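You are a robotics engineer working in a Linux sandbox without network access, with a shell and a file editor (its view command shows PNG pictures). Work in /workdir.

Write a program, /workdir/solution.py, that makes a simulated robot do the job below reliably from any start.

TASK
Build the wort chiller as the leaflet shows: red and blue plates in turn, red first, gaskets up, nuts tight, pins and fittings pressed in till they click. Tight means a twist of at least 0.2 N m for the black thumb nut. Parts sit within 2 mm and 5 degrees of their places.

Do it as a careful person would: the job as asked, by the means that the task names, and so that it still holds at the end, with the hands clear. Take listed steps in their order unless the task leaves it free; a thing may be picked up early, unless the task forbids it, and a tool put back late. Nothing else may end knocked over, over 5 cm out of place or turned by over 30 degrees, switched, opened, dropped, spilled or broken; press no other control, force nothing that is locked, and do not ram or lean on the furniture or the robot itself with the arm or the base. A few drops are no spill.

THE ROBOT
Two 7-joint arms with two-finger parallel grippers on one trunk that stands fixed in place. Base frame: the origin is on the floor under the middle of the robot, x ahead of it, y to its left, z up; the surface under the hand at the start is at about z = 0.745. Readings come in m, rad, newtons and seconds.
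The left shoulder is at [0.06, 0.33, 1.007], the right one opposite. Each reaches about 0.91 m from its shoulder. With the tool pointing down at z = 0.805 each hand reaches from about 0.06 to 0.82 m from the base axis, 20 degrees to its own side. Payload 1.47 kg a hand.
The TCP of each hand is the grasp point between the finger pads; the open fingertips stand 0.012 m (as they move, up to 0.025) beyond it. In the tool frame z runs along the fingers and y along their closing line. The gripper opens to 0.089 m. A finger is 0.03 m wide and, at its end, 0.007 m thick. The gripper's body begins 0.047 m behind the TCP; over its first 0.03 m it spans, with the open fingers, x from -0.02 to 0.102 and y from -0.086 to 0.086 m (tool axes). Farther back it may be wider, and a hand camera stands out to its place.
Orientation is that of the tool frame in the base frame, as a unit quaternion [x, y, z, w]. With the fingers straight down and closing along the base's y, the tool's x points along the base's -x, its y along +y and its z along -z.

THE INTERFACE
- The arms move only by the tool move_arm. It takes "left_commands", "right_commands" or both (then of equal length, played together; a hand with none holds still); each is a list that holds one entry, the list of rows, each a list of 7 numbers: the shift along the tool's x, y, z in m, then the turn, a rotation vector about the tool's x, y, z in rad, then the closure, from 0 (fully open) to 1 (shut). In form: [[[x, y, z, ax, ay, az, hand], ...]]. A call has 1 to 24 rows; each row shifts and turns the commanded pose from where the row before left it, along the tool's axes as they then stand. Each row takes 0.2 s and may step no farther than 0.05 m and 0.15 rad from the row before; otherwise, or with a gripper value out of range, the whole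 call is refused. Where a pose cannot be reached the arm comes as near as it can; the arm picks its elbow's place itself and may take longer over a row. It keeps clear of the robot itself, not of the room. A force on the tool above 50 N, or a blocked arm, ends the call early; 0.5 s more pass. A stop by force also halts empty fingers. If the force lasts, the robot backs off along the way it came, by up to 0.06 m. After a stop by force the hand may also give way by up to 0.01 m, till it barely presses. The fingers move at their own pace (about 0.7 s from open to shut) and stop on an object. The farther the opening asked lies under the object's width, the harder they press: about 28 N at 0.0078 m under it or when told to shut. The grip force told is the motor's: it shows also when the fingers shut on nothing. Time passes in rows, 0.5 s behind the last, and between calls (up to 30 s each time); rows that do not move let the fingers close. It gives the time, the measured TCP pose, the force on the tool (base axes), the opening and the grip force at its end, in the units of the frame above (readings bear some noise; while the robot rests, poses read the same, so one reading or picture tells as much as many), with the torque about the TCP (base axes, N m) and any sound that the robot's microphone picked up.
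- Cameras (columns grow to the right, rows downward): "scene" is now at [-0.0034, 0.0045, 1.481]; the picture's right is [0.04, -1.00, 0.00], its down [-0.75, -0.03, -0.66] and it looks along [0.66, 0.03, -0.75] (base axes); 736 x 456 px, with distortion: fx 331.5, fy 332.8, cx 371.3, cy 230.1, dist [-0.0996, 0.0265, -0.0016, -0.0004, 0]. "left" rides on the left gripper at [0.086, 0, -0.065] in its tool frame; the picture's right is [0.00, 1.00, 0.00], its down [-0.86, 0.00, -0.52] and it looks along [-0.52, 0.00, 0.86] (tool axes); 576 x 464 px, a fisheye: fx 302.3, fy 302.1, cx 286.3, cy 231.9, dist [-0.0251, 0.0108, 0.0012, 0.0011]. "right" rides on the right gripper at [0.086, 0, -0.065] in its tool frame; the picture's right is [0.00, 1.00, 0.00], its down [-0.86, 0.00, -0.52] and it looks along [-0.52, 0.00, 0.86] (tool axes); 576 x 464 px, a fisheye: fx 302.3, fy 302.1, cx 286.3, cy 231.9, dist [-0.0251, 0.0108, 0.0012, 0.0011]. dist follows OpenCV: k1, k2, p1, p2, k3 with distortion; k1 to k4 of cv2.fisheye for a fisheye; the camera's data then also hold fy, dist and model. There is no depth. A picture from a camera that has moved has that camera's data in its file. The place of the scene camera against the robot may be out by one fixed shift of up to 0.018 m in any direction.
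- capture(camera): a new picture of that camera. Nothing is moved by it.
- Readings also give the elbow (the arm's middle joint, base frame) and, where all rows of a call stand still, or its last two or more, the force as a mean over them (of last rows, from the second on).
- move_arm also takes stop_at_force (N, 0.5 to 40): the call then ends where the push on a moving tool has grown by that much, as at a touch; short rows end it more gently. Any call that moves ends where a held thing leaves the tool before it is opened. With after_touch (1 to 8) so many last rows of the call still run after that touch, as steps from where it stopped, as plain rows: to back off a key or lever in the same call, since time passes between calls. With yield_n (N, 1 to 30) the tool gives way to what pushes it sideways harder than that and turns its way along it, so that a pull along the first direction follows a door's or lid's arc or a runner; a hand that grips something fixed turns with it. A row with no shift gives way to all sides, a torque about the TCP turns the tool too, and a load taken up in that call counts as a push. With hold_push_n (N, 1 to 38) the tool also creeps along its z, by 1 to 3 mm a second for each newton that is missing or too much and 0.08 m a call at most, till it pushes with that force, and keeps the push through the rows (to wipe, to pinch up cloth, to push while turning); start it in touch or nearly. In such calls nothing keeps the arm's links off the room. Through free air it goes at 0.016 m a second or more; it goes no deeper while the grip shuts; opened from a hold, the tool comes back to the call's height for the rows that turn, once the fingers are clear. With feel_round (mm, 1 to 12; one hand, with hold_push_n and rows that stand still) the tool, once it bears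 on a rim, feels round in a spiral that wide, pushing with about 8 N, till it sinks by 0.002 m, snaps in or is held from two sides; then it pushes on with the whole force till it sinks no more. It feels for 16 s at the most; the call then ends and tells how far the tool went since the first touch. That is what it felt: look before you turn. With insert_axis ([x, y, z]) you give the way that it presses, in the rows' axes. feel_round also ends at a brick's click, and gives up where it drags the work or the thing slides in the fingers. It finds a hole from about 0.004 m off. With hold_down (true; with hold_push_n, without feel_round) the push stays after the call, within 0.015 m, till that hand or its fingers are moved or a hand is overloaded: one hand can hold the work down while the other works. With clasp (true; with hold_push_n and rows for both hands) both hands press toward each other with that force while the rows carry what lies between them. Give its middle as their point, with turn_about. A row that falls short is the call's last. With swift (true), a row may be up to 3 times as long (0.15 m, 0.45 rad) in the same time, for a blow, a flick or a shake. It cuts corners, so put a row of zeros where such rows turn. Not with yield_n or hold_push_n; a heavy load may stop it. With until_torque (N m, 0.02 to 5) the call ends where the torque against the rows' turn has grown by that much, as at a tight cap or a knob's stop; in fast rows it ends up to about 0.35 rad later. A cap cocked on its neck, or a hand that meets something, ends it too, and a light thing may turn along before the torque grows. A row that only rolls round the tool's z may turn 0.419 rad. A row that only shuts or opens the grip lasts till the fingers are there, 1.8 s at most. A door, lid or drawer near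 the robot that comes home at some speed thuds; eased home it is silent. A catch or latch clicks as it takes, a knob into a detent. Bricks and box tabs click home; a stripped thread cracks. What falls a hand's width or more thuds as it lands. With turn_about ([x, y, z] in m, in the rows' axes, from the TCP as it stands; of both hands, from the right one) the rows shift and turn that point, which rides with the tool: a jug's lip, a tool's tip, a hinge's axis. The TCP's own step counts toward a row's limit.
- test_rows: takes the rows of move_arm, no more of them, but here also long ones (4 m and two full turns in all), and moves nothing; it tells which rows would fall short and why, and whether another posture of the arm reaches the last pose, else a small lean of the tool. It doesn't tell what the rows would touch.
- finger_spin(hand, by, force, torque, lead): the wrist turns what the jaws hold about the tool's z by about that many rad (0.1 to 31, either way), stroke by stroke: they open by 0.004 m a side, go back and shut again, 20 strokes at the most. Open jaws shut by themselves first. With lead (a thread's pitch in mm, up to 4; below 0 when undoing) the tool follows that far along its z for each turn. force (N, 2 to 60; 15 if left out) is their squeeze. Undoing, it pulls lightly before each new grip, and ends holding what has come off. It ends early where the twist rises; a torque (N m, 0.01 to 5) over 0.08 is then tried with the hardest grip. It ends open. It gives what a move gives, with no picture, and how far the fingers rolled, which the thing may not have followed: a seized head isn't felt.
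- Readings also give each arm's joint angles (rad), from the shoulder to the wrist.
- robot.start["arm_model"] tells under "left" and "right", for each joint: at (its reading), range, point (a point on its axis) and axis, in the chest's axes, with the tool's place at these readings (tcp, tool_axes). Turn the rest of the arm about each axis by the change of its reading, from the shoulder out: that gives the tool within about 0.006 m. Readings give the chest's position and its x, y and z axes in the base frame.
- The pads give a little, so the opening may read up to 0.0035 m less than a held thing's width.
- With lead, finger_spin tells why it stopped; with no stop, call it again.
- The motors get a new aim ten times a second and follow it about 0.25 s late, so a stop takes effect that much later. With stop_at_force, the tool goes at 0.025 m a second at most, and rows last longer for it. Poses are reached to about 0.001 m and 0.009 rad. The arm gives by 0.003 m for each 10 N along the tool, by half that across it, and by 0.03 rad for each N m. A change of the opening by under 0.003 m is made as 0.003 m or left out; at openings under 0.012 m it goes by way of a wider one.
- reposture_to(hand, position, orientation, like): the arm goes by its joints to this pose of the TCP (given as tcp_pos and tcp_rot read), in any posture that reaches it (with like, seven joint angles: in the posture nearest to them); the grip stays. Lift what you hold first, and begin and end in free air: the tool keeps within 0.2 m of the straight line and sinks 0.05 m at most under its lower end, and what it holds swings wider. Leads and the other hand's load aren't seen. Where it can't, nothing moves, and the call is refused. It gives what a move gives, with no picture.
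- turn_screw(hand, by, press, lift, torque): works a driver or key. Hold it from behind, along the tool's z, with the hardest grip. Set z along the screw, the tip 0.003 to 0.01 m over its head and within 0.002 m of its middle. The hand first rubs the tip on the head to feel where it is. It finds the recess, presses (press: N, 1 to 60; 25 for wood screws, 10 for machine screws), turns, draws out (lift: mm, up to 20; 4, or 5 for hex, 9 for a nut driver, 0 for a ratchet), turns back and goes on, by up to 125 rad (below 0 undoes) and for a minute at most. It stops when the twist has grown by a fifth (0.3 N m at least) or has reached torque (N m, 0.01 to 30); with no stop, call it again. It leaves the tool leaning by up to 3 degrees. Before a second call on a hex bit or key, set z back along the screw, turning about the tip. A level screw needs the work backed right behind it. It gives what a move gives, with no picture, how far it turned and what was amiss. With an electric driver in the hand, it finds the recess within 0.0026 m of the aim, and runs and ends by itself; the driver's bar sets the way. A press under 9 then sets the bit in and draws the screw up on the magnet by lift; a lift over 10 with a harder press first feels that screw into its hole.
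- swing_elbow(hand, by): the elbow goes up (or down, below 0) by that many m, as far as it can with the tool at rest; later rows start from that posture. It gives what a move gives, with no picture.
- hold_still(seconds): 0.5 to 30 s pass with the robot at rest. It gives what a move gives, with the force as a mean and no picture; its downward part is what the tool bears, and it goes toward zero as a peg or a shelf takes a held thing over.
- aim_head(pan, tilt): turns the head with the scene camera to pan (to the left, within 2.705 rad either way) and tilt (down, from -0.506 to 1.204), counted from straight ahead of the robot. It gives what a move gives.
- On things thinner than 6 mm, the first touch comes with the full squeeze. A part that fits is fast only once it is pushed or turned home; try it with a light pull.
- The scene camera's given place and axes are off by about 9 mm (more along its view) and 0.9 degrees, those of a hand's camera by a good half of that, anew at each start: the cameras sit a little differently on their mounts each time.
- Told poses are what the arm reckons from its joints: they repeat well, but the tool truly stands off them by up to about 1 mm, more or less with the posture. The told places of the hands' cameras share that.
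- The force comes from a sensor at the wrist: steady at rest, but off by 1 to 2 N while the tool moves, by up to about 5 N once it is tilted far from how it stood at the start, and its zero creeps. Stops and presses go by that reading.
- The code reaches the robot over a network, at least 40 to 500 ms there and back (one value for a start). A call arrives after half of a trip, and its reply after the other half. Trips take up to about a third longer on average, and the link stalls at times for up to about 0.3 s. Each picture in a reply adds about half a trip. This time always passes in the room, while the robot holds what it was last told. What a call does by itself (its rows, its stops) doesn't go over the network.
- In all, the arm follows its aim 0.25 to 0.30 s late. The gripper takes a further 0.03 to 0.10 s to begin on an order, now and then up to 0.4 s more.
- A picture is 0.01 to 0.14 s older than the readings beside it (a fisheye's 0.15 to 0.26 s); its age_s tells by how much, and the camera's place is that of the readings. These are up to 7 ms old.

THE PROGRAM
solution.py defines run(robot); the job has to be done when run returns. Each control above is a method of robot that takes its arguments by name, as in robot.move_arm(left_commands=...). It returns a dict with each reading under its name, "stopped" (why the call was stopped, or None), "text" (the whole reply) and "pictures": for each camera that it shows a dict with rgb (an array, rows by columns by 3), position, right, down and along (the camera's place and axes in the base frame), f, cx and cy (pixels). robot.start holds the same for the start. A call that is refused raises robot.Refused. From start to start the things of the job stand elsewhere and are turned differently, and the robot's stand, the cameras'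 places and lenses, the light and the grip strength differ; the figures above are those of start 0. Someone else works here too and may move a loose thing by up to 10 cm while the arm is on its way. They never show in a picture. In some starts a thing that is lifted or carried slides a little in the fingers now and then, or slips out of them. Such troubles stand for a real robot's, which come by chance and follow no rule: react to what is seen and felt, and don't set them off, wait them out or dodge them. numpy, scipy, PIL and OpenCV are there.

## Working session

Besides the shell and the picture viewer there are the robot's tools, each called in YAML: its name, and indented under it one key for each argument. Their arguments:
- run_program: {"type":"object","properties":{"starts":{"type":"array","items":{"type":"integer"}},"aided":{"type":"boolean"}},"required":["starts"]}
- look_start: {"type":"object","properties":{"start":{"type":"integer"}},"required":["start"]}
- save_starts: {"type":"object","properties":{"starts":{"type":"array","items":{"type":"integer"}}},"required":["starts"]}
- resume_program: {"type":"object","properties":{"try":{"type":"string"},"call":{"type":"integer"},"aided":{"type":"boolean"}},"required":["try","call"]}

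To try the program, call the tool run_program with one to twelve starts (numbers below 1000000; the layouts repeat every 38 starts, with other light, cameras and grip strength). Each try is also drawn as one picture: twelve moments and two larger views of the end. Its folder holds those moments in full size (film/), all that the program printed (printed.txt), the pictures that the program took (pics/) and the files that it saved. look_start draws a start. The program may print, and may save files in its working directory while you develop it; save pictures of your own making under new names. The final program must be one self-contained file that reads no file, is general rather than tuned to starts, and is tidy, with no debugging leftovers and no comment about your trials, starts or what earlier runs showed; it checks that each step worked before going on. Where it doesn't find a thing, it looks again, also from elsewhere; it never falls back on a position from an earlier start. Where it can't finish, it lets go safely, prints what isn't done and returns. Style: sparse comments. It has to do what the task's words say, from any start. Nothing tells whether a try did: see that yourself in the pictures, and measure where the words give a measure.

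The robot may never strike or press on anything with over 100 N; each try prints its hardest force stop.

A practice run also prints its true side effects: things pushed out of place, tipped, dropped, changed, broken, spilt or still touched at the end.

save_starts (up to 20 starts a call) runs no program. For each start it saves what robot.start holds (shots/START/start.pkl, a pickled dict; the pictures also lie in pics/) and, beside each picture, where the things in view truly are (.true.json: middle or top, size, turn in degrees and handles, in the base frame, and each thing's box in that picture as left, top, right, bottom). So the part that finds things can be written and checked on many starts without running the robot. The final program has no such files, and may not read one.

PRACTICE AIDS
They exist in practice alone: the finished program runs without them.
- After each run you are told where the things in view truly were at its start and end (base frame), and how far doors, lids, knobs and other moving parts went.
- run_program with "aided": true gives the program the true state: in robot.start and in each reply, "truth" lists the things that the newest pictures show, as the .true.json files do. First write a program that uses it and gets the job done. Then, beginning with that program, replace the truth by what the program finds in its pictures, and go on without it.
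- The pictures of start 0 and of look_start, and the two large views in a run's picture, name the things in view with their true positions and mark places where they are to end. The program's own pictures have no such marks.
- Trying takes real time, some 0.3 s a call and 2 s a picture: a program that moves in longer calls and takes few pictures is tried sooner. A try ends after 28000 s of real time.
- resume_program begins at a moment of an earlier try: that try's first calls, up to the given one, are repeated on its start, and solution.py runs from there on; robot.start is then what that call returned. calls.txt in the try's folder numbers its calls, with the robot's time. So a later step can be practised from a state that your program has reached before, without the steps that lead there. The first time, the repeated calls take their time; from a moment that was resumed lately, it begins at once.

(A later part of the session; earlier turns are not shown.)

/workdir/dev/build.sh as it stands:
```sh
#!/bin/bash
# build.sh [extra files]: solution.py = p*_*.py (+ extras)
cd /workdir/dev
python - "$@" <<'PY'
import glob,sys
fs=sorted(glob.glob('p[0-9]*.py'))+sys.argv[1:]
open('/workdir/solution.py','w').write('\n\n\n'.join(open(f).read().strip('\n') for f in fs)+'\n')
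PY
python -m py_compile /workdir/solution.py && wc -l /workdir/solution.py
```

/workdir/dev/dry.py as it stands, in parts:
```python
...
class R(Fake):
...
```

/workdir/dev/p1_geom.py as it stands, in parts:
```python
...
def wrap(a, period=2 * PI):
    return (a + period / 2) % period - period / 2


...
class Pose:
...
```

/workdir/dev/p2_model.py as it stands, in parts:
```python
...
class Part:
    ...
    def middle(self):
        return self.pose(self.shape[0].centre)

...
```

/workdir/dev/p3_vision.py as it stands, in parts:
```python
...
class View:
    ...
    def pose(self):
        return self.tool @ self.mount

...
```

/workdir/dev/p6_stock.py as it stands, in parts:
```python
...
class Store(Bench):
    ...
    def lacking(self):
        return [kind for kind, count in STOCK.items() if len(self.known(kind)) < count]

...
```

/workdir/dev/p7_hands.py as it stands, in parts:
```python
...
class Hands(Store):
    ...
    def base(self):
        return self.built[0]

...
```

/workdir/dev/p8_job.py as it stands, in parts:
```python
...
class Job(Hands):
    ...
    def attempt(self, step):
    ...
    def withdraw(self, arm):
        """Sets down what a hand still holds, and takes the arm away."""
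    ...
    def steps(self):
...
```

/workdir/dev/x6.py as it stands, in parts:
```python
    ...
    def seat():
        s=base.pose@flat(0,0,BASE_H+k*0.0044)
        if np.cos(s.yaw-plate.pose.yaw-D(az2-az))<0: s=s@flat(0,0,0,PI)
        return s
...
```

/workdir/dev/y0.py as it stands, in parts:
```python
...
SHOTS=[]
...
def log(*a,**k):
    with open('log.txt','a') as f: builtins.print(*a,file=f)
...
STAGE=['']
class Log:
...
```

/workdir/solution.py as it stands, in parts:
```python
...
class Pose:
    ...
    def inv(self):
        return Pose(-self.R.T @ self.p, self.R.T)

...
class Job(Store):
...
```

```bash
cd /workdir/dev; cat p8_job.py p9_run.py; for f in y0.py y2.py y3.py y4.py y5.py dry.py fake.py; do echo "#### $f"; cat $f; done
```

```text
# ---------------------------------------------------------------- the job

# heights over the seat at which a part is still clear, and at which it has surely been taken (mm)
ENTRIES = {'pin': (12, 9), 'nut': (16, 13), 'fitting': (13, 9.5), 'thermometer': (24, 15)}
STACK_TOP, PIN_TOP, NUT_GAP, ROLL, TIGHT = BASE_H + 8 * PLATE_H, 68 * MM, 0.033, 2.85, 0.23
# where else to try a plate that rests on a pin: along, across (mm) and turned (rad)
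NUDGES = [(0, 0, 0), (1.2, 0, 0), (-1.2, 0, 0), (0, 0, 0.016), (0, 0, -0.016), (0, 1.2, 0), (0, -1.2, 0)]


class Job(Hands):
    def fit_built(self, views, pose):
        """Fits what has been built so far as one body, from a pose of the base; tells whether it is there."""
        marks, before = [p for p in self.built if p.kind in ('base', 'cover')], self.base.pose
        self.move_built(flat(*pose.p[:2], TABLE_Z, pose.yaw))
        first, loads = self.base.pose, [a.load for a in self.arms if a.load]
        good = fit(views, marks, self.things + loads, (3, 3, 0.4, 0.1, 0.1, 2), (8, 4, 2.5, 2.5))
        self.move_built(self.base.pose, first, marks)
        if good < 0.5:
            self.move_built(before)
        return good >= 0.5

    def find_base(self):
        before, views = self.base.pose, self.look_at(self.base.pose.p)
        poses = [before] + [p.pose for _, p in candidates(views, 'base', Pose(before.p, self.table.R), (0.24, 0.24), 5)]
        return any(self.fit_built(views, flat(*p.p, before.yaw + wrap(p.yaw - before.yaw, PI))) for p in poses)

    def locate(self, view):
        """Finds the base afresh, then the lean of each bare pin."""
        if not self.fit_built([view], self.base.pose):
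            self.rise(self.active)
            raise Trouble('the base has moved' if self.find_base() else 'the base is not where it was')
        others = self.things + [a.load for a in self.arms if a.load]
        for pin in [p for p in self.built if p.kind == 'pin' and self.built[-1].kind in ('pin', 'red plate', 'blue plate')]:
            before, ray = pin.pose, pin.pose((0, 0, PIN_L)) - view.pose.p
            pivot = flat(*before((0, 0, 6 * MM)), np.arctan2(ray[1], ray[0]))
            end_on = norm(ray[:2]) < -0.5 * ray[2]
            if fit([view], [pin], others, (0.15, 0.15, 0, 2, 2 * end_on, 0), frame=pivot) < SURE or pin.pose.tilt > 0.06:
                pin.pose = before

    def move_built(self, pose, before=None, but=()):
        change = pose @ (before or self.base.pose).inv()
        for part in self.built:
            if part not in but:
                part.pose = change @ part.pose

    def measure_load(self, arm, view):
        """Finds how the load sits between the pads, also when it has slid down."""
        part = arm.load
        pads = flat(*view.tool((0, 0, 0.015)), heading(view.tool))
        cant = np.degrees(abs(arm.hold.R[1, 2]))
        sigma = (1.5, 0.3, 1, 0.4 + cant, 3, 2 if part.kind == 'cover' else 0.5)
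        if part.kind in ROUND:
            sigma = (0.6, 0.3, 0.6, 0.3, 0.7, 0)
        best = (0.45, view.tool @ arm.hold)
        for z, pitch in [(0, 0), *product((-4 * MM, -8 * MM), (0, 0.08, -0.08))]:
            part.pose = pads @ Pose(UP * z, exp_rot([0, pitch, 0])) @ pads.inv() @ view.tool @ arm.hold
            good = fit([view], [part], self.things, sigma, (5, 3, 2.5), pads)
            best = max(best, (good + 20 * z - 0.5 * abs(pitch), part.pose), key=lambda b: b[0])
            if best[0] > 0.75 or not (good or z):
                break
        part.pose, arm.hold = best[1], view.tool.inv() @ best[1]
        slide = arm.first_hold.inv() @ arm.hold
        by_the_rim = 'plate' in part.kind and arm.hold.inv()(UP * fingertip(arm.width))[2] > -MM
        if slide.tilt > 0.12 or norm(slide.p) > 9 * MM or by_the_rim and slide.p[2] < -2.2 * MM:
            arm.seat = None
            raise Trouble(f'the {part.kind} has slid in the hand')

    def over(self, arm, seat, height):
        return (upright(self.base.pose) @ seat).raised(height) @ arm.hold.inv()

    def viewpoint(self, arm, seat, height):
        """Where to hold the load, over its seat or a wide one somewhat off it, so that the base shows."""
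        goal = self.over(arm, seat, height)
        if arm.load.kind in ROUND:
            return goal
        marks = self.base.pose([(x * i, y * j, z) for i, j in CORNERS for x, y, z in (
            (STUD_X, STUD_Y, STUD_TOP), (0.1, 0.05, 0.025), (PIN_X - 4 * MM, 0, PIN_TOP + MM), (PIN_X, 0, PIN_TOP + MM))])
        ahead = self.base.pose.R[:, np.abs(goal.R[:, 0] @ self.base.pose.R[:, :2]).argmax()]
        options = [goal.shifted(ahead * d * MM * k) for d in ((45, 60) if arm.load.kind == 'cover' else (24, 36, 48))
                   for k in (1, -1)]
        options = [g for g in options if arm.posture(g) is not None and self.clearance(g(self.bulk(arm))) > 2.5 * MM]
        return max(options, default=goal, key=lambda g: arm.preview(g).shows(marks, [Part(arm.load.kind, g @ arm.hold)])
                   @ (0.1 / norm(marks - g(arm.mount.p))) - 20 * norm(g.p - goal.p))

    def sight(self, arm):
        view = arm.look()
        self.measure_load(arm, view)
        self.locate(view)

    def seated(self, kind, seat, above):
        """The part, if there is one, that has got to a seat or near enough over it, be it by a fall."""
        for part in [p for p in self.things if p.kind == kind]:
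            off = (self.base.pose @ seat).inv() @ part.pose
            square = off.tilt < 0.15 if kind in ROUND else off.tilt < 0.03 and abs(wrap(off.yaw, PI)) < 0.05
            if square and norm(off.p[:2]) < 3.5 * MM and -3 * MM < off.p[2] < above:
                if part in self.loose:
                    self.forget(part)
                    self.built.append(part)
                    part.pose = self.base.pose @ seat
                return part
        return None

    def beside(self, arm, seat):
        return norm((arm.load.pose.p - self.base.pose(seat.p))[:2])

    def left_to_go(self, arm, seat):
        return arm.load.pose.p[2] - self.base.pose(seat.p)[2]

    def release(self, arm, seat, rise):
        """Lets go of a part on its seat, and looks whether it has stayed there."""
        part, height = arm.load, self.left_to_go(arm, seat)
        arm.load = None
        arm.grip(arm.width + 9 * MM)
        arm.aim = arm.pose
        arm.move(arm.aim.raised(rise))
        view, place, others = arm.look(), self.base.pose @ seat, list(self.things)
        part.pose = place
        self.built.append(part)
        if part.kind in ROUND:
            there = arm.clicked or any(fit([view], [Part(part.kind, place.raised(z))], others, (1, 1, 2, 0.5, 0.5, 0)) > 0.3
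                                       for z in (0, height / 2, height))
        else:
            good = fit([view], [part], others, (2, 2, 2, 0.7, 0.7, 1.5))
            there = good > 0.5 and abs(part.pose.p[2] - place.p[2]) < 2.8 * MM and part.pose.tilt < 0.03
        if not there:
            self.forget(part)
            raise Lost(f'the {part.kind} does not sit in its place', place.p)
        self.locate(view)
        return part

    def stack(self, kind, level):
        """Lays a plate or the cover over the pins."""
        seat = flat(0, 0, BASE_H + level * PLATE_H)
        if self.seated(kind, seat, 3 * MM):
            return
        arm, seat = self.fetch(kind, seat)
        clear = STUD_TOP - seat.p[2]
        entry, enough = (clear, 4 * MM) if kind == 'cover' else (PIN_TOP - seat.p[2], 9.5 * MM)
        self.travel(arm, self.viewpoint(arm, seat, clear + 0.022))
        self.sight(arm)
        for x, y, turn in NUDGES:
            near = self.viewpoint(arm, seat, entry + 7 * MM)
            if not arm.move(Pose((*near.p[:2], arm.aim.p[2]), near.R), near, stop_at_force=5):
                raise Trouble(f'the {kind} met something over the base')
            self.sight(arm)
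            a, b = self.base.pose.inv()([p.pose((0, 0, PIN_L)) for p in self.built if p.kind == 'pin'])
            tips = Pose() if kind == 'cover' else flat(*(a + b)[:2] / 2, 0, (a - b)[1] / (a - b)[0])
            aim = flat(x * MM, y * MM, 0, turn) @ tips @ seat
            arm.move(self.over(arm, aim, entry + 7 * MM))
            arm.settle(self.over(arm, aim, entry + 3 * MM))
            error = arm.aim.p - self.over(arm, aim, entry + 3 * MM).p + 0.5 * MM * arm.inward
            if arm.lower(8 * MM, 3, step=1.5 * MM):
                arm.move(self.over(arm, aim if kind == 'cover' else seat, -4 * MM).shifted(error), stop_at_force=4.5)
            if self.left_to_go(arm, seat) < enough:
                break
            if not arm.move(arm.aim.raised(entry + 7 * MM - self.left_to_go(arm, seat)), stop_at_force=6):
                break
        else:
            arm.seat = None
            raise Trouble(f'the {kind} does not go over the pins')
        self.release(arm, seat, 0.035 + clear)

    def enter_hole(self, arm, seat, force):
        """Lowers a small part till it has gone in, or over, by a few millimetres."""
        kind = arm.load.kind
        clear, taken = np.array(ENTRIES[family(kind)]) * MM
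        for _ in range(3):
            self.travel(arm, self.viewpoint(arm, seat, clear + 0.026))
            self.sight(arm)
            arm.settle(self.over(arm, seat, clear + 4 * MM))
            arm.lower(clear + 6 * MM, force, yield_n=1.5)
            if self.left_to_go(arm, seat) > taken - MM and not arm.clicked:
                arm.read(arm.send([[0] * 6 + [arm.closure]], hold_push_n=8, feel_round=4,
                                  insert_axis=(-arm.pose.R[2]).tolist()))
            if self.left_to_go(arm, seat) < taken and self.beside(arm, seat) < 4 * MM or arm.clicked:
                return
            arm.move(arm.aim.raised(clear + 0.015 - self.left_to_go(arm, seat)))
        arm.seat = None
        raise Trouble(f'the {kind} does not find its place')

    def press_in(self, kind, seat):
        part = self.seated(kind, seat, (ENTRIES[family(kind)][1] + 0.5) * MM)
        if part is None:
            arm, seat = self.fetch(kind, seat)
            self.enter_hole(arm, seat, 5)
            arm.press(15, self.left_to_go(arm, seat) + 1.5 * MM)
            if kind == 'pin' and arm.clicked:
                arm.settle(self.over(arm, seat, self.left_to_go(arm, seat)))
            part = self.release(arm, seat, 0.05)
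        if not any(arm.clicked for arm in self.arms):
            self.push(part)

    def push(self, part):
        """Presses on a part's top with the shut fingers till it clicks, or is as far down as it goes."""
        arm, touch = self.poke(part, [part.pose(UP * part.top)], 0.015 if part.kind == 'thermometer' else 4 * MM)
        if arm is None:
            raise Hopeless(f'no hand can press the {part.kind} home')
        self.travel(arm, self.aloft(arm, touch.raised(0.02)))
        arm.grip(0)
        arm.settle(touch.raised(0.018))
        arm.lower(0.02, 4)
        force = arm.press(38, arm.pose.p[2] - touch.p[2] + 3 * MM)
        height = arm.pose.p[2] - touch.p[2]
        arm.move(touch.raised(0.03))
        if not (arm.clicked or force > 30 and abs(height) < MM):
            self.forget(part)
            raise Lost(f'the {part.kind} has not clicked', part.middle)

    def put_nut(self, corner):
        seat = flat(corner[0] * STUD_X, corner[1] * STUD_Y, STUD_TOP - NUT_H)
        if not self.seated('nut', seat, 9 * MM):
            arm, seat = self.fetch('nut', seat)
            self.enter_hole(arm, seat, 4)
            self.release(arm, seat, 0.045)

    def stance(self, foot):
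        """An arm, and the lean, with which the wrist can roll round and round over a nut."""
        for lean in np.radians([0, 2, 4, 6, 9]):
            for arm in sorted(self.arms, key=lambda a: norm(a.shoulder - foot) + 0.02 * (a is not self.active)):
                R = pointing(arm.bearing(foot), lean)
                q = arm.posture(Pose(foot + UP * 0.1 - R[:, 2] * fingertip(0.024), R))
                if q is not None:
                    return arm, R, lean
        raise Trouble('a nut is out of reach')

    def tighten(self, corner):
        """Makes a nut tight; tells whether it was loose."""
        stud = flat(corner[0] * STUD_X, corner[1] * STUD_Y, STACK_TOP + COVER_H)
        nut = min(self.known('nut'), key=lambda p: norm(p.pose.p - self.base.pose(stud.p)))
        arm, R, lean = self.stance(self.base.pose(stud.p))
        place = lambda: Pose(self.base.pose(stud.p) + UP * (4.5 * MM + 0.024 * lean) - R[:, 2] * fingertip(0.024)
                             + R[:, 0] * 7 * MM * lean, R)
        self.travel(arm, place().raised(0.045))
        arm.grip(NUT_GAP)
        self.locate(arm.look())
        arm.settle(place().raised(0.022))
        if not arm.move(place(), stop_at_force=5):
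            raise Trouble('the fingers do not go round a nut')
        loose = self.screw(arm, place().p[2])
        arm.grip(NUT_GAP)
        arm.aim = arm.pose
        arm.move(arm.aim.raised(0.045))
        view = arm.look()
        nut.pose = self.base.pose @ stud
        self.locate(view)
        good = fit([view], [nut], self.things, (0.7, 0.7, 3, 0.5, 0.5, 0))
        if good < 0.4 or nut.pose.p[2] - self.base.pose(stud.p)[2] > 2.5 * MM:
            raise Trouble('a nut is not down on the cover')
        return loose

    def screw(self, arm, height):
        """Strokes of the wrist, till the nut resists right from the start of one; each ends turning forward."""
        for stroke in range(11):
            sunk = height - arm.pose.p[2]
            arm.roll(arm.sign * arm.q[6] - ROLL, NUT_GAP, 0.6 * sunk * (abs(sunk) > 1.2 * MM))
            arm.roll(2 * ROLL, 0, until_torque=TIGHT)
            if arm.stopped:
                turned = ROLL - arm.sign * arm.q[6]
                arm.roll(0.8 if turned < 1 else 2 * ROLL - turned, 0)
                if turned < 1:
                    return stroke > 0
        raise Trouble('a nut does not get tight')

    def tighten_all(self):
        """Goes round crosswise till all four nuts are tight at once."""
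        firm = 0
        for corner in CORNERS * 4:
            firm = 1 if self.attempt(partial(self.tighten, corner)) else firm + 1
            if firm == 4:
                return
        raise Trouble('the nuts do not stay tight')

    def recover(self, trouble):
        """Gets the hand clear, and finds what has been lost."""
        arm = self.active
        if arm and arm.load:
            self.rise(arm)
        elif arm:
            self.let_go(arm)
        if isinstance(trouble, Lost):
            seat = self.base.pose @ self.seat
            self.search(trouble.place, seat if norm((seat.p - trouble.place)[:2]) < 0.05 else None)
            if self.lacking():
                self.sweep_again(0)

    def attempt(self, step):
        trouble = None
        for _ in range(7):
            try:
                if trouble:
                    self.recover(trouble)
                return step()
            except Hopeless:
                raise
            except Trouble as latest:
                trouble = latest
        raise Hopeless(str(trouble))

    def withdraw(self, arm):
        """Sets down what a hand still holds, and takes the arm away."""
        with suppress(Trouble):
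            if arm.load:
                self.rise(arm)
                self.set_down(arm)
        with suppress(Trouble):
            if arm.load:
                arm.lower(0.25, 4)
        if self.desk and arm is self.active:
            self.let_go(arm)
            self.swing(arm, self.parking(arm))

    def steps(self):
        yield 'finding the parts', self.survey
        for k in (1, -1):
            yield 'a guide pin', partial(self.press_in, 'pin', flat(k * PIN_X, 0, 12 * MM))
        for level in range(8):
            yield f'plate {level + 1}', partial(self.stack, ('red plate', 'blue plate')[level % 2], level)
        yield 'the cover', partial(self.stack, 'cover', 8)
        for corner in CORNERS:
            yield 'putting on a nut', partial(self.put_nut, corner)
        yield 'tightening the nuts', self.tighten_all
        for i, j in CORNERS:
            kind = 'red fitting' if i == j else 'blue fitting'
            yield f'a {kind}', partial(self.press_in, kind, flat(i * PORT_X, j * PORT_Y, STACK_TOP + COVER_H))
        yield 'the thermometer', partial(self.press_in, 'thermometer', flat(0, 0, STACK_TOP + BOSS_TOP + 2 * MM))
def run(robot):
    job = Job(robot)
    steps = list(job.steps())
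    for k, (name, step) in enumerate(steps):
        try:
            job.attempt(step)
        except (Trouble, robot.Refused) as trouble:
            print(f'Stopped: {trouble}. Not done: ' + ', '.join(name for name, _ in steps[k:]) + '.')
            break
    else:
        print('The chiller is built.')
    job.withdraw(job.loaded or job.active or job.arms[0])
#### y0.py
import pickle, time, traceback
np.set_printoptions(precision=4, suppress=True, linewidth=200)
SHOTS=[]
import builtins
def log(*a,**k):
    with open('log.txt','a') as f: builtins.print(*a,file=f)
_view=Arm.view
def _v(s,reply):
    v=_view(s,reply); d=dict(v.data); d.pop('rgb')
    d.update(png=cv2.imencode('.png',v.data['rgb'])[1],tcp=v.tool.p,gap=v.gap,side=s.side,n=getattr(s.robot,'n',0),mount=(s.mount.p,s.mount.R),truth=reply.get('truth'),name=STAGE[0])
    v.shot=len(SHOTS); SHOTS.append(d)
    with open('shots.pkl','ab') as f: pickle.dump(d,f)
    return v
Arm.view=_v
STAGE=['']
class Log:
    def __init__(s,r): s.r=r; s.start=r.start; s.Refused=r.Refused; s.n=0; s.t=0
    def __getattr__(s,name):
        def f(**k):
            t0=time.time()
            try: r=getattr(s.r,name)(**k)
            except s.Refused as e: log('   REFUSED',name,e); raise
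            s.n+=1; s.t=r.get('time_s',s.t); open('times.txt','a').write('%d %s real %.1f sim %.1f %s\n'%(s.n,name,time.time()-t0,s.t,STAGE[0]))
            extra=[l for l in r['text'].split('\n') if l.strip() and not l.startswith(('left_','right_','time_s','chest','head pan')) and 'joints allow' not in l and not l.startswith('stops so far')]
            if name!='capture' and (extra or r.get('stopped')): log('   #%d'%s.n,name,'>>',' | '.join(extra).replace('the force on the tool changed by as much as was asked; the commanded pose now lies on the row\'s line, as far along as the tool got','FORCE')[:300])
            return r
        return f
#### y2.py
_fit=fit
def fit(views, parts, others, sigma, reaches=(7, 4, 2.5), frame=None):
    a=parts[0].pose; g=_fit(views,parts,others,sigma,reaches,frame); b=parts[0].pose
    if not QUIET[0]: log('   fit %s%s v%s q%.2f p%s d%s dyaw%.1f tilt%.1f'%(parts[0].kind,'+'*(len(parts)>1),[getattr(v,'shot',-1) for v in views],g,b.p,((b.p-a.p)*1e3).round(1),np.degrees(wrap(b.yaw-a.yaw)),np.degrees(b.tilt)))
    return g
QUIET=[False]
def spy(cls,name,after):
    old=getattr(cls,name)
    def f(s,*a,**k):
        r=old(s,*a,**k); after(s,r,*a,**k); return r
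    setattr(cls,name,f)
def quiet(cls,name):
    old=getattr(cls,name)
    def f(s,*a,**k):
        q=QUIET[0]; QUIET[0]=True
        try: return old(s,*a,**k)
        finally: QUIET[0]=q
    setattr(cls,name,f)
quiet(Store,'collect'); quiet(Store,'recheck')
spy(Store,'enter',lambda s,r,p: log('   enter',p.kind,p.pose.p,round(np.degrees(p.pose.yaw))) if STAGE[0]!='0 finding the parts' else 0)
spy(Store,'confirm',lambda s,r,v,p: r or log('   LOST',p.kind,p.pose.p,[x.shot for x in v]))
spy(Job,'plan',lambda s,r,*a: log('   plan',r[0].side,r[1].kind,r[1].pose.p,'lean %.0f cant %.0f'%(np.degrees(np.arcsin(r[2].R[2,0])),np.degrees(np.arcsin(r[2].R[2,1])))))
spy(Arm,'lower',lambda s,r,d,f,**k: log('   lower %g: left %s F%s gap %.1f'%(f,'%.1f'%((s.load.pose.p[2]-JOB[0].base.pose.p[2]-SEAT[0])*1e3) if s.load else s.pose.p,s.force,s.gap*1e3)))
spy(Arm,'roll',lambda s,r,by,gap,*a,**k: log('   roll %.2f: q7 %.2f p%s F%s tw %.2f gap %.1f'%(by,s.q[6],s.pose.p,s.force,s.twist,s.gap*1e3)) if gap==0 else 0)
spy(Job,'take',lambda s,r,arm,*a: log('   take',r,'gap %.1f F%s'%(arm.gap*1e3,arm.force)))
spy(Job,'fetch',lambda s,r,kind,seat: SEAT.__setitem__(0,seat.p[2]))
def traced(cls,name,show):
    old=getattr(cls,name)
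    def f(s,*a,**k):
        arm=s if isinstance(s,Arm) else a[0]; out=[]; rd=arm.read
        def read(*x,**y):
            r=rd(*x,**y); out.append(show(arm,*a)); return r
        arm.read=read
        try: return old(s,*a,**k)
        finally: del arm.read; log('   %s:'%name,' '.join(out))
    setattr(cls,name,f)
traced(Arm,'press',lambda a,*x: '%.1f(%.0f,%.0f,%.1f)%s'%((a.pose.p[2]-.745)*1e3,*a.force,'*'*a.clicked))
spy(Job,'tighten',lambda s,r,c: log('   tightened',c,r,'t %.0f'%s.robot.t))
quiet(Job,'measure_load')
spy(Job,'measure_load',lambda s,r,a,v: log('   load: slide',((a.first_hold.inv()@a.hold).p*1e3).round(1),'tilt %.1f'%np.degrees((a.first_hold.inv()@a.hold).tilt)))
_rel=Job.release
def rel(s,arm,seat,rise):
    log('   release: off %s F%s'%(((arm.load.pose.p-s.base.pose(seat.p))*1e3).round(1),arm.force)); return _rel(s,arm,seat,rise)
Job.release=rel
_rec=Job.recover
def rec(s,t): log('   TROUBLE',repr(t),'at',s.active.pose.p); print(STAGE[0],repr(t)); return _rec(s,t)
Job.recover=rec
JOB=[None]; SEAT=[0]
def save(job,k):
    d=dict(k=k,table=job.table,loose=job.loose,built=job.built,fixed=job.fixed,active=job.active and job.active.side,arms={a.side:(a.mount,a.closure,a.load,a.hold,a.width,a.seat) for a in job.arms})
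    class P(pickle.Pickler):
        def persistent_id(s,o):
            if isinstance(o,Pose): return ('pose',pickle.dumps((o.p,o.R)))
            if isinstance(o,Part): return ('part',pickle.dumps((o.kind,o.pose.p,o.pose.R)))
    with open('state_%d.pkl'%k,'wb') as f: P(f).dump(d)
def load(job,path):
    class U(pickle.Unpickler):
        def persistent_load(s,i):
            a=pickle.loads(i[1]); return Pose(*a) if i[0]=='pose' else Part(a[0],Pose(*a[1:]))
    d=U(open(path,'rb')).load()
    job.table,job.loose,job.built,job.fixed=d['table'],d['loose'],d['built'],d['fixed']; job.arms=[a for a in job.arms if a.side in d['arms']]
    for a in job.arms: a.mount,a.closure,a.load,a.hold,a.width,a.seat=d['arms'][a.side]
    job.active=next((a for a in job.arms if a.side==d['active']),None)
    return d['k']
#### y3.py
LAST=22
def run(robot):
    robot=Log(robot); job=JOB[0]=Job(robot); steps=list(job.steps())
    for k in range(LAST):
        name,step=steps[k]; STAGE[0]='%d %s'%(k,name); log('==',STAGE[0],'call',robot.n,'t %.0f'%robot.t)
        try: job.attempt(step)
        except Exception as e: log(traceback.format_exc()); print(STAGE[0],repr(e)); break
        save(job,k+1)
#### y4.py
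_screw=Job.screw
COUNT=[0]
def screw(s,arm,place):
    global TWIST
    COUNT[0]+=1; TWIST=0.6 if COUNT[0]==4 else 0.33
    if COUNT[0]==4:
        for _ in range(14):
            error=place.p-arm.pose.p
            arm.roll(arm.sign*arm.q[6]-ROLL,NUT_GAP,error*(norm(error)>0.8*MM)); arm.roll(2*ROLL,0,until_torque=0.2)
            if arm.stopped: s.wring(arm); return
    elif COUNT[0]==5: s.wring(arm)
    else: _screw(s,arm,place)
Job.screw=screw
_steps=Job.steps
def steps(s):
    L=list(_steps(s)); return L[:20]+[L[16]]+L[20:]
Job.steps=steps; LAST=26
#### y5.py
def run(robot):
    robot=Log(robot); job=JOB[0]=Job(robot); steps=list(job.steps()); seed=int(abs(robot.start['left_tcp_pos'][0])*1e4+abs(robot.start['right_tcp_pos'][1])*1e4); rng=np.random.default_rng(seed)
    def do(k):
        name,step=steps[k]; STAGE[0]='%d %s'%(k,name); log('==',STAGE[0],'call',robot.n,'t %.0f'%robot.t)
        try: job.attempt(step)
        except Exception as e: log(traceback.format_exc()); print(STAGE[0],repr(e))
    do(0); N=[100]
    arm=job.arms[-1]; spot=max([job.table@Pose((x,y,0.03),pointing(0)) for x in (-.27,-.22,-.15,-.1) for y in np.arange(-.2,.15,.03)],key=lambda g: job.clearance(g(hand_points(59)))*(arm.posture(g) is not None)).raised(.01)
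    for gap in (0.024,0.059):
        goal=spot; job.travel(arm,goal); arm.grip(gap); arm.lower(0.03,3); arm.rest(); log('touch gap',arm.gap,'tip z',arm.pose.p[2]-fingertip(arm.gap),arm.force); arm.lower(0.003,30); arm.rest(); log('  more: tip z',arm.pose.p[2]-fingertip(arm.gap),arm.force); arm.move(job.aloft(arm,arm.pose))
    def drop(kind,seat,lo,hi):
        N[0]+=1; STAGE[0]='drop %d %s'%(N[0],kind); log('==',STAGE[0]); job.lacking=lambda: []
        try:
            arm,seat=job.fetch(kind,seat); goal=job.viewpoint(arm,seat,STUD_TOP-seat.p[2]+0.022); f=rng.uniform(lo,hi)
            a=arm.aim; job.travel(arm,job.aloft(arm,Pose(a.p+f*(goal.p-a.p),goal.R if f>.5 else a.R)))
            place=arm.load.pose.p; arm.load=None; arm.grip(arm.width+0.005); arm.grip(FULL_GAP); n0=len(SHOTS)
            for k in range(3): job.look_at(place,0.17,k)
            save(job,N[0]); log('DROP',N[0],kind,'f %.2f'%f,list(place.round(4)),n0,len(SHOTS))
            pickle.dump((N[0],kind,f,place,n0,len(SHOTS)),open('drops.pkl','ab'))
        except Exception as e:
            log(traceback.format_exc()); print(STAGE[0],repr(e))
            for a in job.arms:
                if a.load: a.load=None; a.grip(FULL_GAP)
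    A=rng.random()<.6
    if A:
        for k in range(1,6): do(k)
    else:
        drop('pin',flat(PIN_X,0,.012),0,.7); drop('pin',flat(PIN_X,0,.012),.5,1)
    top=flat(0,0,0.07)
    drop('thermometer',top,0.1,.7)
    for k in range(3): drop('nut',flat(STUD_X,STUD_Y,.07),0,1)
    for kind in ('red fitting','blue fitting','blue fitting'): drop(kind,flat(PORT_X,PORT_Y,.07),0,.8)
    drop('blue plate',flat(0,0,.04),.85,1.0); drop('red plate',flat(0,0,.04),.4,.85); drop('blue plate',flat(0,0,.04),0.05,.5); drop('cover',flat(0,0,.06),.1,.8)
#### dry.py
# dry run of solution.py: perfect kinematic robot, fits stubbed
import sys, os
n=int(sys.argv[1])
import t12, fake
from t12 import *
r0,J0=layout(n)
os.makedirs('/tmp/dry',exist_ok=True); os.chdir('/tmp/dry'); os.system('rm -f /tmp/dry/*')
G={'__name__':'solution'}; exec(compile(open('/workdir/solution.py').read(),'solution.py','exec'),G)
P=lambda p: G['Pose'](p.p,p.R)
def survey(s):
    s.table=P(J0.table); s.arms=[a for a in s.arms if a.side in [b.side for b in J0.arms]]
    for p in J0.things:
        if p.kind!='rest': s.enter(G['Part'](p.kind,P(p.pose)))
    for a in s.arms: s.park(a)
G['Store'].survey=survey; G['_fit']=lambda *a: 1.
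if 'LAST' in G: G['LAST']=int(sys.argv[2]) if len(sys.argv)>2 else G['LAST']
class R(Fake):
    turned=0
    def move_arm(s,**k):
        side='left' if 'left_commands' in k else 'right'; job=G['JOB'][0]; arm=next(a for a in job.arms if a.side==side); rows=k[side+'_commands'][0]; stop=None; text=''
        assert 1<=len(rows)<=24
        for r in rows: assert norm(np.array(r[:3]))<=.05 and (norm(np.array(r[3:6]))<=.15 or (not any(r[:5]) and abs(r[5])<=.419)) and 0<=r[6]<=1,r
        if arm.load and k.get('stop_at_force'):
            left=arm.load.pose.p[2]-job.base.pose.p[2]-G['SEAT'][0]; d=sum(np.array(r[:3]) for r in rows)
            if -(arm.pose.R@d)[2]>left>-.001 and norm((arm.load.pose.p-job.base.pose.p)[:2])<.1: k[side+'_commands']=[[[*(d*left/norm(d)),0,0,0,rows[0][6]]]]; stop='force'; text='heard: snap'
        if k.get('until_torque'):
            s.turned+=1
            if s.turned%3==0 or s.turned>12: stop='torque'; k[side+'_commands']=[rows[:2]]
        r=Fake.move_arm(s,**k)
        if rows[-1][6]==1:
            tip=Pose(r[side+'_tcp_pos'],Rotation.from_quat(r[side+'_tcp_rot']).as_matrix())((0,0,.018)); near=arm.load or min((p for p in job.loose+job.built if p.kind.split()[-1] in G['GRIPS']),key=lambda p:norm(p.pose((0,0,G['grip_of'](p)[2]))-tip))
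            if arm.load or norm(near.pose.p-tip)<.05: s.state[side+'_finger_gap']=r[side+'_finger_gap']=G['grip_of'](near)[0]
        r[side+'_moment']=[0,0,.7*(len(rows)==3 and rows[0][5]==.15)]; r['stopped']=stop; r['text']=text; return r
r=R(n); t0=time.time(); G['run'](r); print('moves',len(r.log),'short',[l for l in r.log if l[0]=='SHORT'][:5],'%.0fs'%(time.time()-t0))
#### fake.py
# kinematics-only stand-in for the robot
from dv import *
class Fake:
    class Refused(Exception): pass
    def __init__(s,n):
        s.start=start(n); s.state=dict(s.start); s.kin={k:Kinematics(s.start['arm_model'][k],np.array(s.start['chest position'])) for k in ('left','right')}; s.log=[]
    def put(s,side,pose,q):
        s.state.update({side+'_tcp_pos':pose.p,side+'_tcp_rot':Rotation.from_matrix(pose.R).as_quat(),side+'_joint angles':q,'text':'','stopped':None}); return dict(s.state)
    def reposture_to(s,hand,position,orientation,like):
        s.log.append(('jump',hand,np.round(position,3))); return s.put(hand,Pose(position,Rotation.from_quat(orientation).as_matrix()),np.array(like))
    def move_arm(s,**k):
        side='left' if 'left_commands' in k else 'right'; P=Pose(s.state[side+'_tcp_pos'],Rotation.from_quat(s.state[side+'_tcp_rot']).as_matrix()); q=np.array(s.state[side+'_joint angles'])
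        for r in k[side+'_commands'][0]:
            P=P@Pose(r[:3],exp_rot(r[3:6])); q2=s.kin[side].solve(P,q,q[2])
            if q2 is None: s.log.append(('SHORT',side,P.p.round(3)))
            else: q=q2
        s.state[side+'_finger_gap']=FULL_GAP*(1-r[6]); s.log.append(('move',side,P.p.round(3))); return s.put(side,P,q)
    def hold_still(s,seconds): return dict(s.state)
    def capture(s,camera): return dict(s.state)
```

```bash
cd /workdir/dev; cat > y2.py <<'EOF'
_fit=fit
def fit(views, parts, others, sigma, reaches=(7, 4, 2.5), frame=None):
    a=parts[0].pose; g=_fit(views,parts,others,sigma,reaches,frame); b=parts[0].pose
    if not QUIET[0]: log('   fit %s%s v%s q%.2f p%s d%s dyaw%.1f tilt%.1f'%(parts[0].kind,'+'*(len(parts)>1),[getattr(v,'shot',-1) for v in views],g,b.p,((b.p-a.p)*1e3).round(1),np.degrees(wrap(b.yaw-a.yaw)),np.degrees(b.tilt)))
    return g
QUIET=[False]
def spy(cls,name,after):
    old=getattr(cls,name)
    def f(s,*a,**k):
        r=old(s,*a,**k)
        try: after(s,r,*a,**k)
        except Exception as e: log('   spy error',name,repr(e))
        return r
    setattr(cls,name,f)
def before(cls,name,pre):
    old=getattr(cls,name)
    def f(s,*a,**k):
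        try: pre(s,*a,**k)
        except Exception as e: log('   spy error',name,repr(e))
        return old(s,*a,**k)
    setattr(cls,name,f)
def quiet(cls,name):
    old=getattr(cls,name)
    def f(s,*a,**k):
        q=QUIET[0]; QUIET[0]=True
        try: return old(s,*a,**k)
        finally: QUIET[0]=q
    setattr(cls,name,f)
for _n in ('sweep','recheck','search'): quiet(Store,_n)
_pin_down=pin_down
def pin_down(views,starts,known):
    r=_pin_down(views,starts,known); log('     cand %s sup %.0f q%.2f mid %s tilt %.0f'%(r[2].kind,r[0],r[1],r[2].middle.round(3),np.degrees(r[2].pose.tilt))); return r
before(Store,'search',lambda s,around,seat=None: log('   search',np.round(around,3),s.lacking(),'shot',len(SHOTS),'call',s.robot.n))
before(Store,'sweep_again',lambda s,t: log('   sweep_again',t,s.lacking(),'shot',len(SHOTS),'call',s.robot.n))
spy(Store,'enter',lambda s,r,p: log('   enter',p.kind,p.pose.p,'yaw',round(np.degrees(p.pose.yaw)),'tilt',round(np.degrees(p.pose.tilt)),'stray'*p.stray) if STAGE[0]!='0 finding the parts' or p.stray else 0)
spy(Store,'confirm',lambda s,r,v,p: r or log('   LOST',p.kind,p.pose.p,[x.shot for x in v]))
def _style(h): return 'lean %.0f cant %.0f p%s'%(np.degrees(np.arctan2(np.hypot(h.R[0,2],h.R[1,2]),-h.R[2,2])),np.degrees(np.arcsin(h.R[2,1])),(h.p*1e3).round(0))
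before(Hands,'pick',lambda s,arm,part,hold,seat=None: log('   pick',arm.side,part.kind,part.pose.p,_style(hold),'seat' if seat else 'SHIFT'))
spy(Hands,'plan',lambda s,r,*a: r or log('   no plan'))
spy(Hands,'shift',lambda s,r,p: log('   shift',p.kind,r))
spy(Hands,'drag',lambda s,r,p: log('   drag',p.kind,r))
spy(Hands,'set_down',lambda s,r,a: log('   set down at',r))
spy(Arm,'lower',lambda s,r,d,f,**k: log('   lower %g: left %s F%s gap %.1f'%(f,'%.1f'%((s.load.pose.p[2]-JOB[0].base.pose.p[2]-SEAT[0])*1e3) if s.load else s.pose.p,s.force,s.gap*1e3)))
before(Arm,'read',lambda s,reply,aim=None: setattr(s,'twist',float(np.array(reply[s.side+'_moment'])[2])))
spy(Arm,'roll',lambda s,r,by,gap,*a,**k: log('   roll %.2f: q7 %.2f p%s F%s tw %.2f gap %.1f'%(by,s.q[6],s.pose.p,s.force,s.twist,s.gap*1e3)) if gap==0 else 0)
spy(Hands,'take',lambda s,r,arm,*a: log('   take',r,'gap %.1f F%s'%(arm.gap*1e3,arm.force)))
before(Hands,'fetch',lambda s,kind,seat: SEAT.__setitem__(0,seat.p[2]))
def traced(cls,name,show):
    old=getattr(cls,name)
    def f(s,*a,**k):
        arm=s if isinstance(s,Arm) else a[0]; out=[]; rd=arm.read
        def read(*x,**y):
            r=rd(*x,**y); out.append(show(arm,*a)); return r
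        arm.read=read
        try: return old(s,*a,**k)
        finally: del arm.read; log('   %s:'%name,' '.join(out))
    setattr(cls,name,f)
traced(Arm,'press',lambda a,*x: '%.1f(%.0f,%.0f,%.1f)%s'%((a.pose.p[2]-.745)*1e3,*a.force,'*'*a.clicked))
spy(Job,'tighten',lambda s,r,c: log('   tightened',c,r,'t %.0f'%s.robot.t))
quiet(Job,'measure_load')
spy(Job,'measure_load',lambda s,r,a,v: log('   load: slide',((a.first_hold.inv()@a.hold).p*1e3).round(1),'tilt %.1f'%np.degrees((a.first_hold.inv()@a.hold).tilt)))
before(Job,'release',lambda s,arm,seat,rise: log('   release: off %s F%s'%(((arm.load.pose.p-s.base.pose(seat.p))*1e3).round(1),arm.force)))
def _trouble(s,t): log('   TROUBLE',repr(t),'at',s.active and s.active.pose.p,'call',s.robot.n); print(STAGE[0],'|',t)
before(Job,'recover',_trouble)
JOB=[None]; SEAT=[0]
def save(job,k):
    d=dict(k=k,desk=job.desk,loose=job.loose,built=job.built,fixed=job.fixed,active=job.active and job.active.side,arms={a.side:(a.mount,a.closure,a.load,a.hold,a.width,a.seat) for a in job.arms})
    class P(pickle.Pickler):
        def persistent_id(s,o):
            if isinstance(o,Pose): return ('pose',pickle.dumps((o.p,o.R)))
            if isinstance(o,Part): return ('part',pickle.dumps((o.kind,o.pose.p,o.pose.R,o.level,o.stray)))
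    with open('state_%d.pkl'%k,'wb') as f: P(f).dump(d)
def load(job,path):
    class U(pickle.Unpickler):
        def persistent_load(s,i):
            a=pickle.loads(i[1])
            if i[0]=='pose': return Pose(*a)
            p=Part(a[0],Pose(*a[1:3])); p.level,p.stray=a[3:]; return p
    d=U(open(path,'rb')).load()
    job.desk,job.loose,job.built,job.fixed=d['desk'],d['loose'],d['built'],d['fixed']; job.arms=[a for a in job.arms if a.side in d['arms']]
    for a in job.arms: a.mount,a.closure,a.load,a.hold,a.width,a.seat=d['arms'][a.side]
    job.active=next((a for a in job.arms if a.side==d['active']),None)
    return d['k']
EOF
cat > y3.py <<'EOF'
LAST=22
SKIP=()
def run(robot):
    robot=Log(robot); job=JOB[0]=Job(robot); steps=list(job.steps())
    for k in range(LAST):
        name,step=steps[k]; STAGE[0]='%d %s'%(k,name); log('==',STAGE[0],'call',robot.n,'t %.0f'%robot.t)
        if k in SKIP: continue
        try: job.attempt(step)
        except Exception as e: log(traceback.format_exc()); print(STAGE[0],'STOP',repr(e)); break
        save(job,k+1)
    else: print('ALL DONE t %.0f'%robot.t)
    job.withdraw(job.loaded or job.active or job.arms[0])
EOF
sed -i 's/s.table=P(J0.table)/s.desk=G["Part"]("table",P(J0.table))/' dry.py
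cat t12.py | head -30; cat t34.py; cat t18.py; ./build.sh y0.py y2.py y3.py; python dry.py 0; cat /tmp/dry/log.txt | head -40
```

```text
# offline plan check on all layouts (true poses; holder from pins; fittings from start pictures)
from fake import *
import os
def layout(n):
    r=Fake(n); J=Job(r); J.desk=Part('table',flat(0.8,0.01,0.745) if n!=11 else flat(.573,-.562,0.745,-PI/4))
    T=truth(n); pins=[t for t in T if t.kind=='pin']
    for t in T: J.enter(t)
    pins.sort(key=lambda p:-J.table.inv()(p.pose.p)[1]); d=pins[1].pose.p-pins[0].pose.p
    H=flat(*pins[1].pose.p[:2],.745,np.arctan2(d[1],d[0])); J.enter(Part('holder',H)); J.enter(Part('thermometer',H@SOCKETS['thermometer'][0]))
    if os.path.exists('fit38.pkl'): F=pickle.load(open('fit38.pkl','rb'))
    else: F={}
    if n not in F:
        V=start_views(n)[1:]; F[n]=[]
        for kind in ('red fitting','blue fitting'):
            c=[p for a,p in candidates(V[:1],kind,J.table@flat(-.17,.35,0),(.13,.17),12) if J.vacant(p) and all(q.distance(p.pose([[0,0,.017]]))[0]>0.012 for q in J.things)][:2]
            F[n]+=[(kind,p.pose.p) for p in c]
        pickle.dump(F,open('fit38.pkl','wb'))
    for kind,p in F[n]: J.enter(Part(kind,flat(*p)))
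    if n==11: J.arms=J.arms[1:]
    return r,J
if __name__=='__main__':
  for n in map(int,sys.argv[1].split(',')) if len(sys.argv)>1 else range(38):
    r,J=layout(n); t0=time.time(); out=[]; slow=0; J.active=J.arms[0]
    C=BASE_H+8*PLATE_H
    seq=[('pin',flat(k*PIN_X,0,.012)) for k in (1,-1)]+[(('red plate','blue plate')[l%2],flat(0,0,BASE_H+l*PLATE_H)) for l in range(8)]+[('cover',flat(0,0,C))]
    seq+=[('nut',flat(i*STUD_X,j*STUD_Y,STUD_TOP-.016)) for i,j in CORNERS]+[(('red' if i==j else 'blue')+' fitting',flat(i*PORT_X,j*PORT_Y,C+.008)) for i,j in CORNERS]+[('thermometer',flat(0,0,C+.036))]
    for kind,seat in seq:
        t1=time.time(); way=J.plan([p for p in J.loose if p.kind==kind],seat); slow=max(slow,time.time()-t1)
        if not way: out.append('FAIL:'+kind); continue
        arm,part,hold,turned=way; cant=np.arcsin(-hold.R[2,1]); lean=np.arcsin(hold.R[2,0]); cost=J.takes(arm,part,[hold])[0]; tip=hold(UP*fingertip(grip_of(part)[0]))
from fake import *
from drops import cases, loadst
import drops
from multiprocessing import Pool
def conv(p):
    q=Part(p.kind,Pose(p.pose.p,p.pose.R))
    if p.kind in LOOKS and p.kind!='table': q.level=TABLE_Z+LOOKS[p.kind][0]*MM
    return q
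def job_of(run,st):
    J=Job(Fake(int(run)%38)); J.desk=Part('table',Pose(st['table'].p,st['table'].R)); J.loose,J.built,J.fixed=([conv(p) for p in st[k]] for k in ('loose','built','fixed'))
    J.arms=[a for a in J.arms if a.side in st['arms']]; J.active=J.arms[0]; return J
SEATS={'pin':flat(PIN_X,0,.012),'nut':flat(STUD_X,STUD_Y,.073),'fitting':flat(PORT_X,PORT_Y,.068),'thermometer':flat(0,0,.096),'cover':flat(0,0,.06)}
def work(run):
    out=[]; extra=[]
    for c in cases([run]):
        t0=time.time(); kind=c['kind']; J=job_of(c['run'],c['st']); J.fixed+=[Part('old',p.pose,p.shape) for p in extra]
        views=[View(v.data,Pose(v.tool.p,v.tool.R),Pose(v.mount.p,v.mount.R),v.gap) for v in c['views']]; J.look_at=lambda p: views
        n=len(J.known(kind)); J.lacking=lambda: [kind]*(len(J.known(kind))<=n); before=list(J.loose); J.search(c['place']); t1=time.time()
        new=[p for p in J.loose if p not in before and p.kind==kind]; line='%s/%d'%(c['run'],c['N']%100); gone=[p.kind for p in before if p not in J.loose]
        if not new: line+=' NONE'
        for p in new[:1]:
            extra.append(p); line+=' t%.0f z%.0f'%(np.degrees(p.pose.tilt),(p.middle[2]-.745)*1e3)
            seat=SEATS.get(family(kind)) or flat(0,0,BASE_H+PLATE_H*sum('plate' in b.kind for b in J.built))
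            if J.seated(kind,seat,.003): line+=' SEATED'; continue
            log=[]; J.pick=lambda arm,part,hold,seat=None: log.append('%s rel%.0f abs%.0f'%(arm.side[0],np.degrees(np.arctan2(hold.R[2,0],-hold.R[2,2])),np.degrees(np.arcsin((part.pose@hold).R[2,0]))))
            way=J.plan([p],seat)
            if way: J.pick(*way); line+=' direct '+log[0]
            elif J.shift(p): line+=' shift '+log[0]
            else:
                J.search=lambda a: log.append('%s'%((a-p.middle)*1e3).round()[:2]); J.travel=lambda *a: None
                for a in J.arms: a.move=a.grip=lambda *x,**k: True
                line+=' drag '+log[0] if J.drag(p) else ' STUCK'
        out.append((kind,line+(' gone%d'%len(gone) if gone else '')+' %.0f+%.0fs'%(t1-t0,time.time()-t1)))
    return out
if __name__=='__main__':
    cv2.setNumThreads(1)
    R=sum(Pool(2).map(work,sorted(glob.glob('/workdir/runs/020_*')),1),[])
    for k in 'pin nut fitting thermo plate cover'.split(): print(k,' | '.join(r[1] for r in R if k in r[0]))
from dv import *
import pickle
def loadst(path):
    class U(pickle.Unpickler):
        def persistent_load(s,i):
            a=pickle.loads(i[1]); return Pose(*a) if i[0]=='pose' else Part(a[0],Pose(*a[1:]))
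    return U(open(path,'rb')).load()
if __name__=='__main__':
    for k in range(1,9):
        d=loadst(f'/workdir/runs/017_start79/state_{k}.pkl'); R=d['built'][0].pose.R; print(k,np.abs(R.T@R-np.eye(3)).max())
    S=shots('017_start85')
    for i in (27,29,30,31):
        print(i,S[i]['name'],S[i]['tcp'],[(t['name'][:9],t['centre'],t.get('yaw'),t.get('tilt')) for t in S[i]['truth'] if norm(np.array(t['centre'][:2])-[.66,.01])<.13 and 'cover' not in t['name']])
    mont([S[i]['rgb'] for i in (27,30,31)],3) if 0 else cv2.imwrite('/workdir/pics/m.png',np.hstack([S[i]['rgb'] for i in (27,30,31)])[...,::-1])
1960 /workdir/solution.py
1 a guide pin | a pin could not be picked up
1 a guide pin | a pin could not be picked up
1 a guide pin | a pin could not be picked up
1 a guide pin | a pin could not be picked up
1 a guide pin | a pin could not be picked up
1 a guide pin | a pin could not be picked up
1 a guide pin STOP Hopeless('a pin could not be picked up')
moves 864 short [] 117s
== 0 finding the parts call 0 t 0
== 1 a guide pin call 2 t 0
   pick left pin [0.625 0.329 0.751] lean 15 cant 0 p[-6. -2. 59.] seat
   fit pin v[0] q1.00 p[0.625 0.329 0.751] d[0. 0. 0.] dyaw0.0 tilt0.0
   fit pin v[1] q1.00 p[0.625 0.329 0.751] d[0. 0. 0.] dyaw0.0 tilt0.0
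   take False gap 24.0 F[0. 0. 0.]
   search [0.625 0.329 0.779] ['pin'] shot 2 call 14
     cand pin sup 83 q1.00 mid [0.625 0.329 0.779] tilt 0
     cand pin sup 137 q1.00 mid [0.736 0.296 0.791] tilt 0
     cand pin sup 133 q1.00 mid [0.723 0.298 0.791] tilt 0
     cand pin sup 141 q1.00 mid [0.709 0.3   0.791] tilt 0
     cand pin sup 141 q1.00 mid [0.696 0.302 0.791] tilt 0
   enter pin [0.7094 0.2998 0.7632] yaw 171 tilt 0 stray
   pick left pin [0.7094 0.2998 0.7632] lean 15 cant 0 p[ 3. -6. 59.] seat
   fit pin v[5] q1.00 p[0.7094 0.2998 0.7632] d[0. 0. 0.] dyaw0.0 tilt0.0
   fit pin v[6] q1.00 p[0.7094 0.2998 0.7632] d[0. 0. 0.] dyaw0.0 tilt0.0
   take False gap 15.0 F[0. 0. 0.]
   search [0.709 0.3   0.791] ['pin'] shot 7 call 36
     cand pin sup 28 q1.00 mid [0.625 0.329 0.779] tilt 0
     cand pin sup 129 q1.00 mid [0.82  0.266 0.777] tilt 0
     cand pin sup 91 q1.00 mid [0.808 0.269 0.777] tilt 0
     cand pin sup 113 q1.00 mid [0.794 0.271 0.777] tilt 0
     cand pin sup 141 q1.00 mid [0.78  0.273 0.791] tilt 0
   enter pin [0.7804 0.2731 0.7632] yaw 171 tilt 0 stray
   pick left pin [0.7804 0.2731 0.7632] lean 15 cant 0 p[ 5. -5. 59.] seat
   fit pin v[10] q1.00 p[0.7804 0.2731 0.7632] d[0. 0. 0.] dyaw0.0 tilt0.0
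   fit pin v[11] q1.00 p[0.7804 0.2731 0.7632] d[0. 0. 0.] dyaw0.0 tilt0.0
   take False gap 15.0 F[0. 0. 0.]
   search [0.78  0.273 0.791] ['pin'] shot 12 call 58
     cand pin sup 87 q1.00 mid [0.625 0.329 0.779] tilt 0
     cand pin sup 135 q1.00 mid [0.838 0.244 0.792] tilt 0
     cand pin sup 133 q1.00 mid [0.825 0.246 0.777] tilt 0
     cand pin sup 94 q1.00 mid [0.806 0.25  0.753] tilt 90
     cand pin sup 141 q1.00 mid [0.795 0.251 0.777] tilt 0
     cand pin sup 109 q1.00 mid [0.85  0.243 0.773] tilt 0
   enter pin [0.7946 0.2515 0.7488] yaw 170 tilt 0 stray
   pick left pin [0.7946 0.2515 0.7488] lean 15 cant 0 p[ 6. -3. 59.] seat
   fit pin v[15] q1.00 p[0.7946 0.2515 0.7488] d[0. 0. 0.] dyaw0.0 tilt0.0
   fit pin v[16] q1.00 p[0.7946 0.2515 0.7488] d[0. 0. 0.] dyaw0.0 tilt0.0
   take False gap 15.0 F[0. 0. 0.]
```

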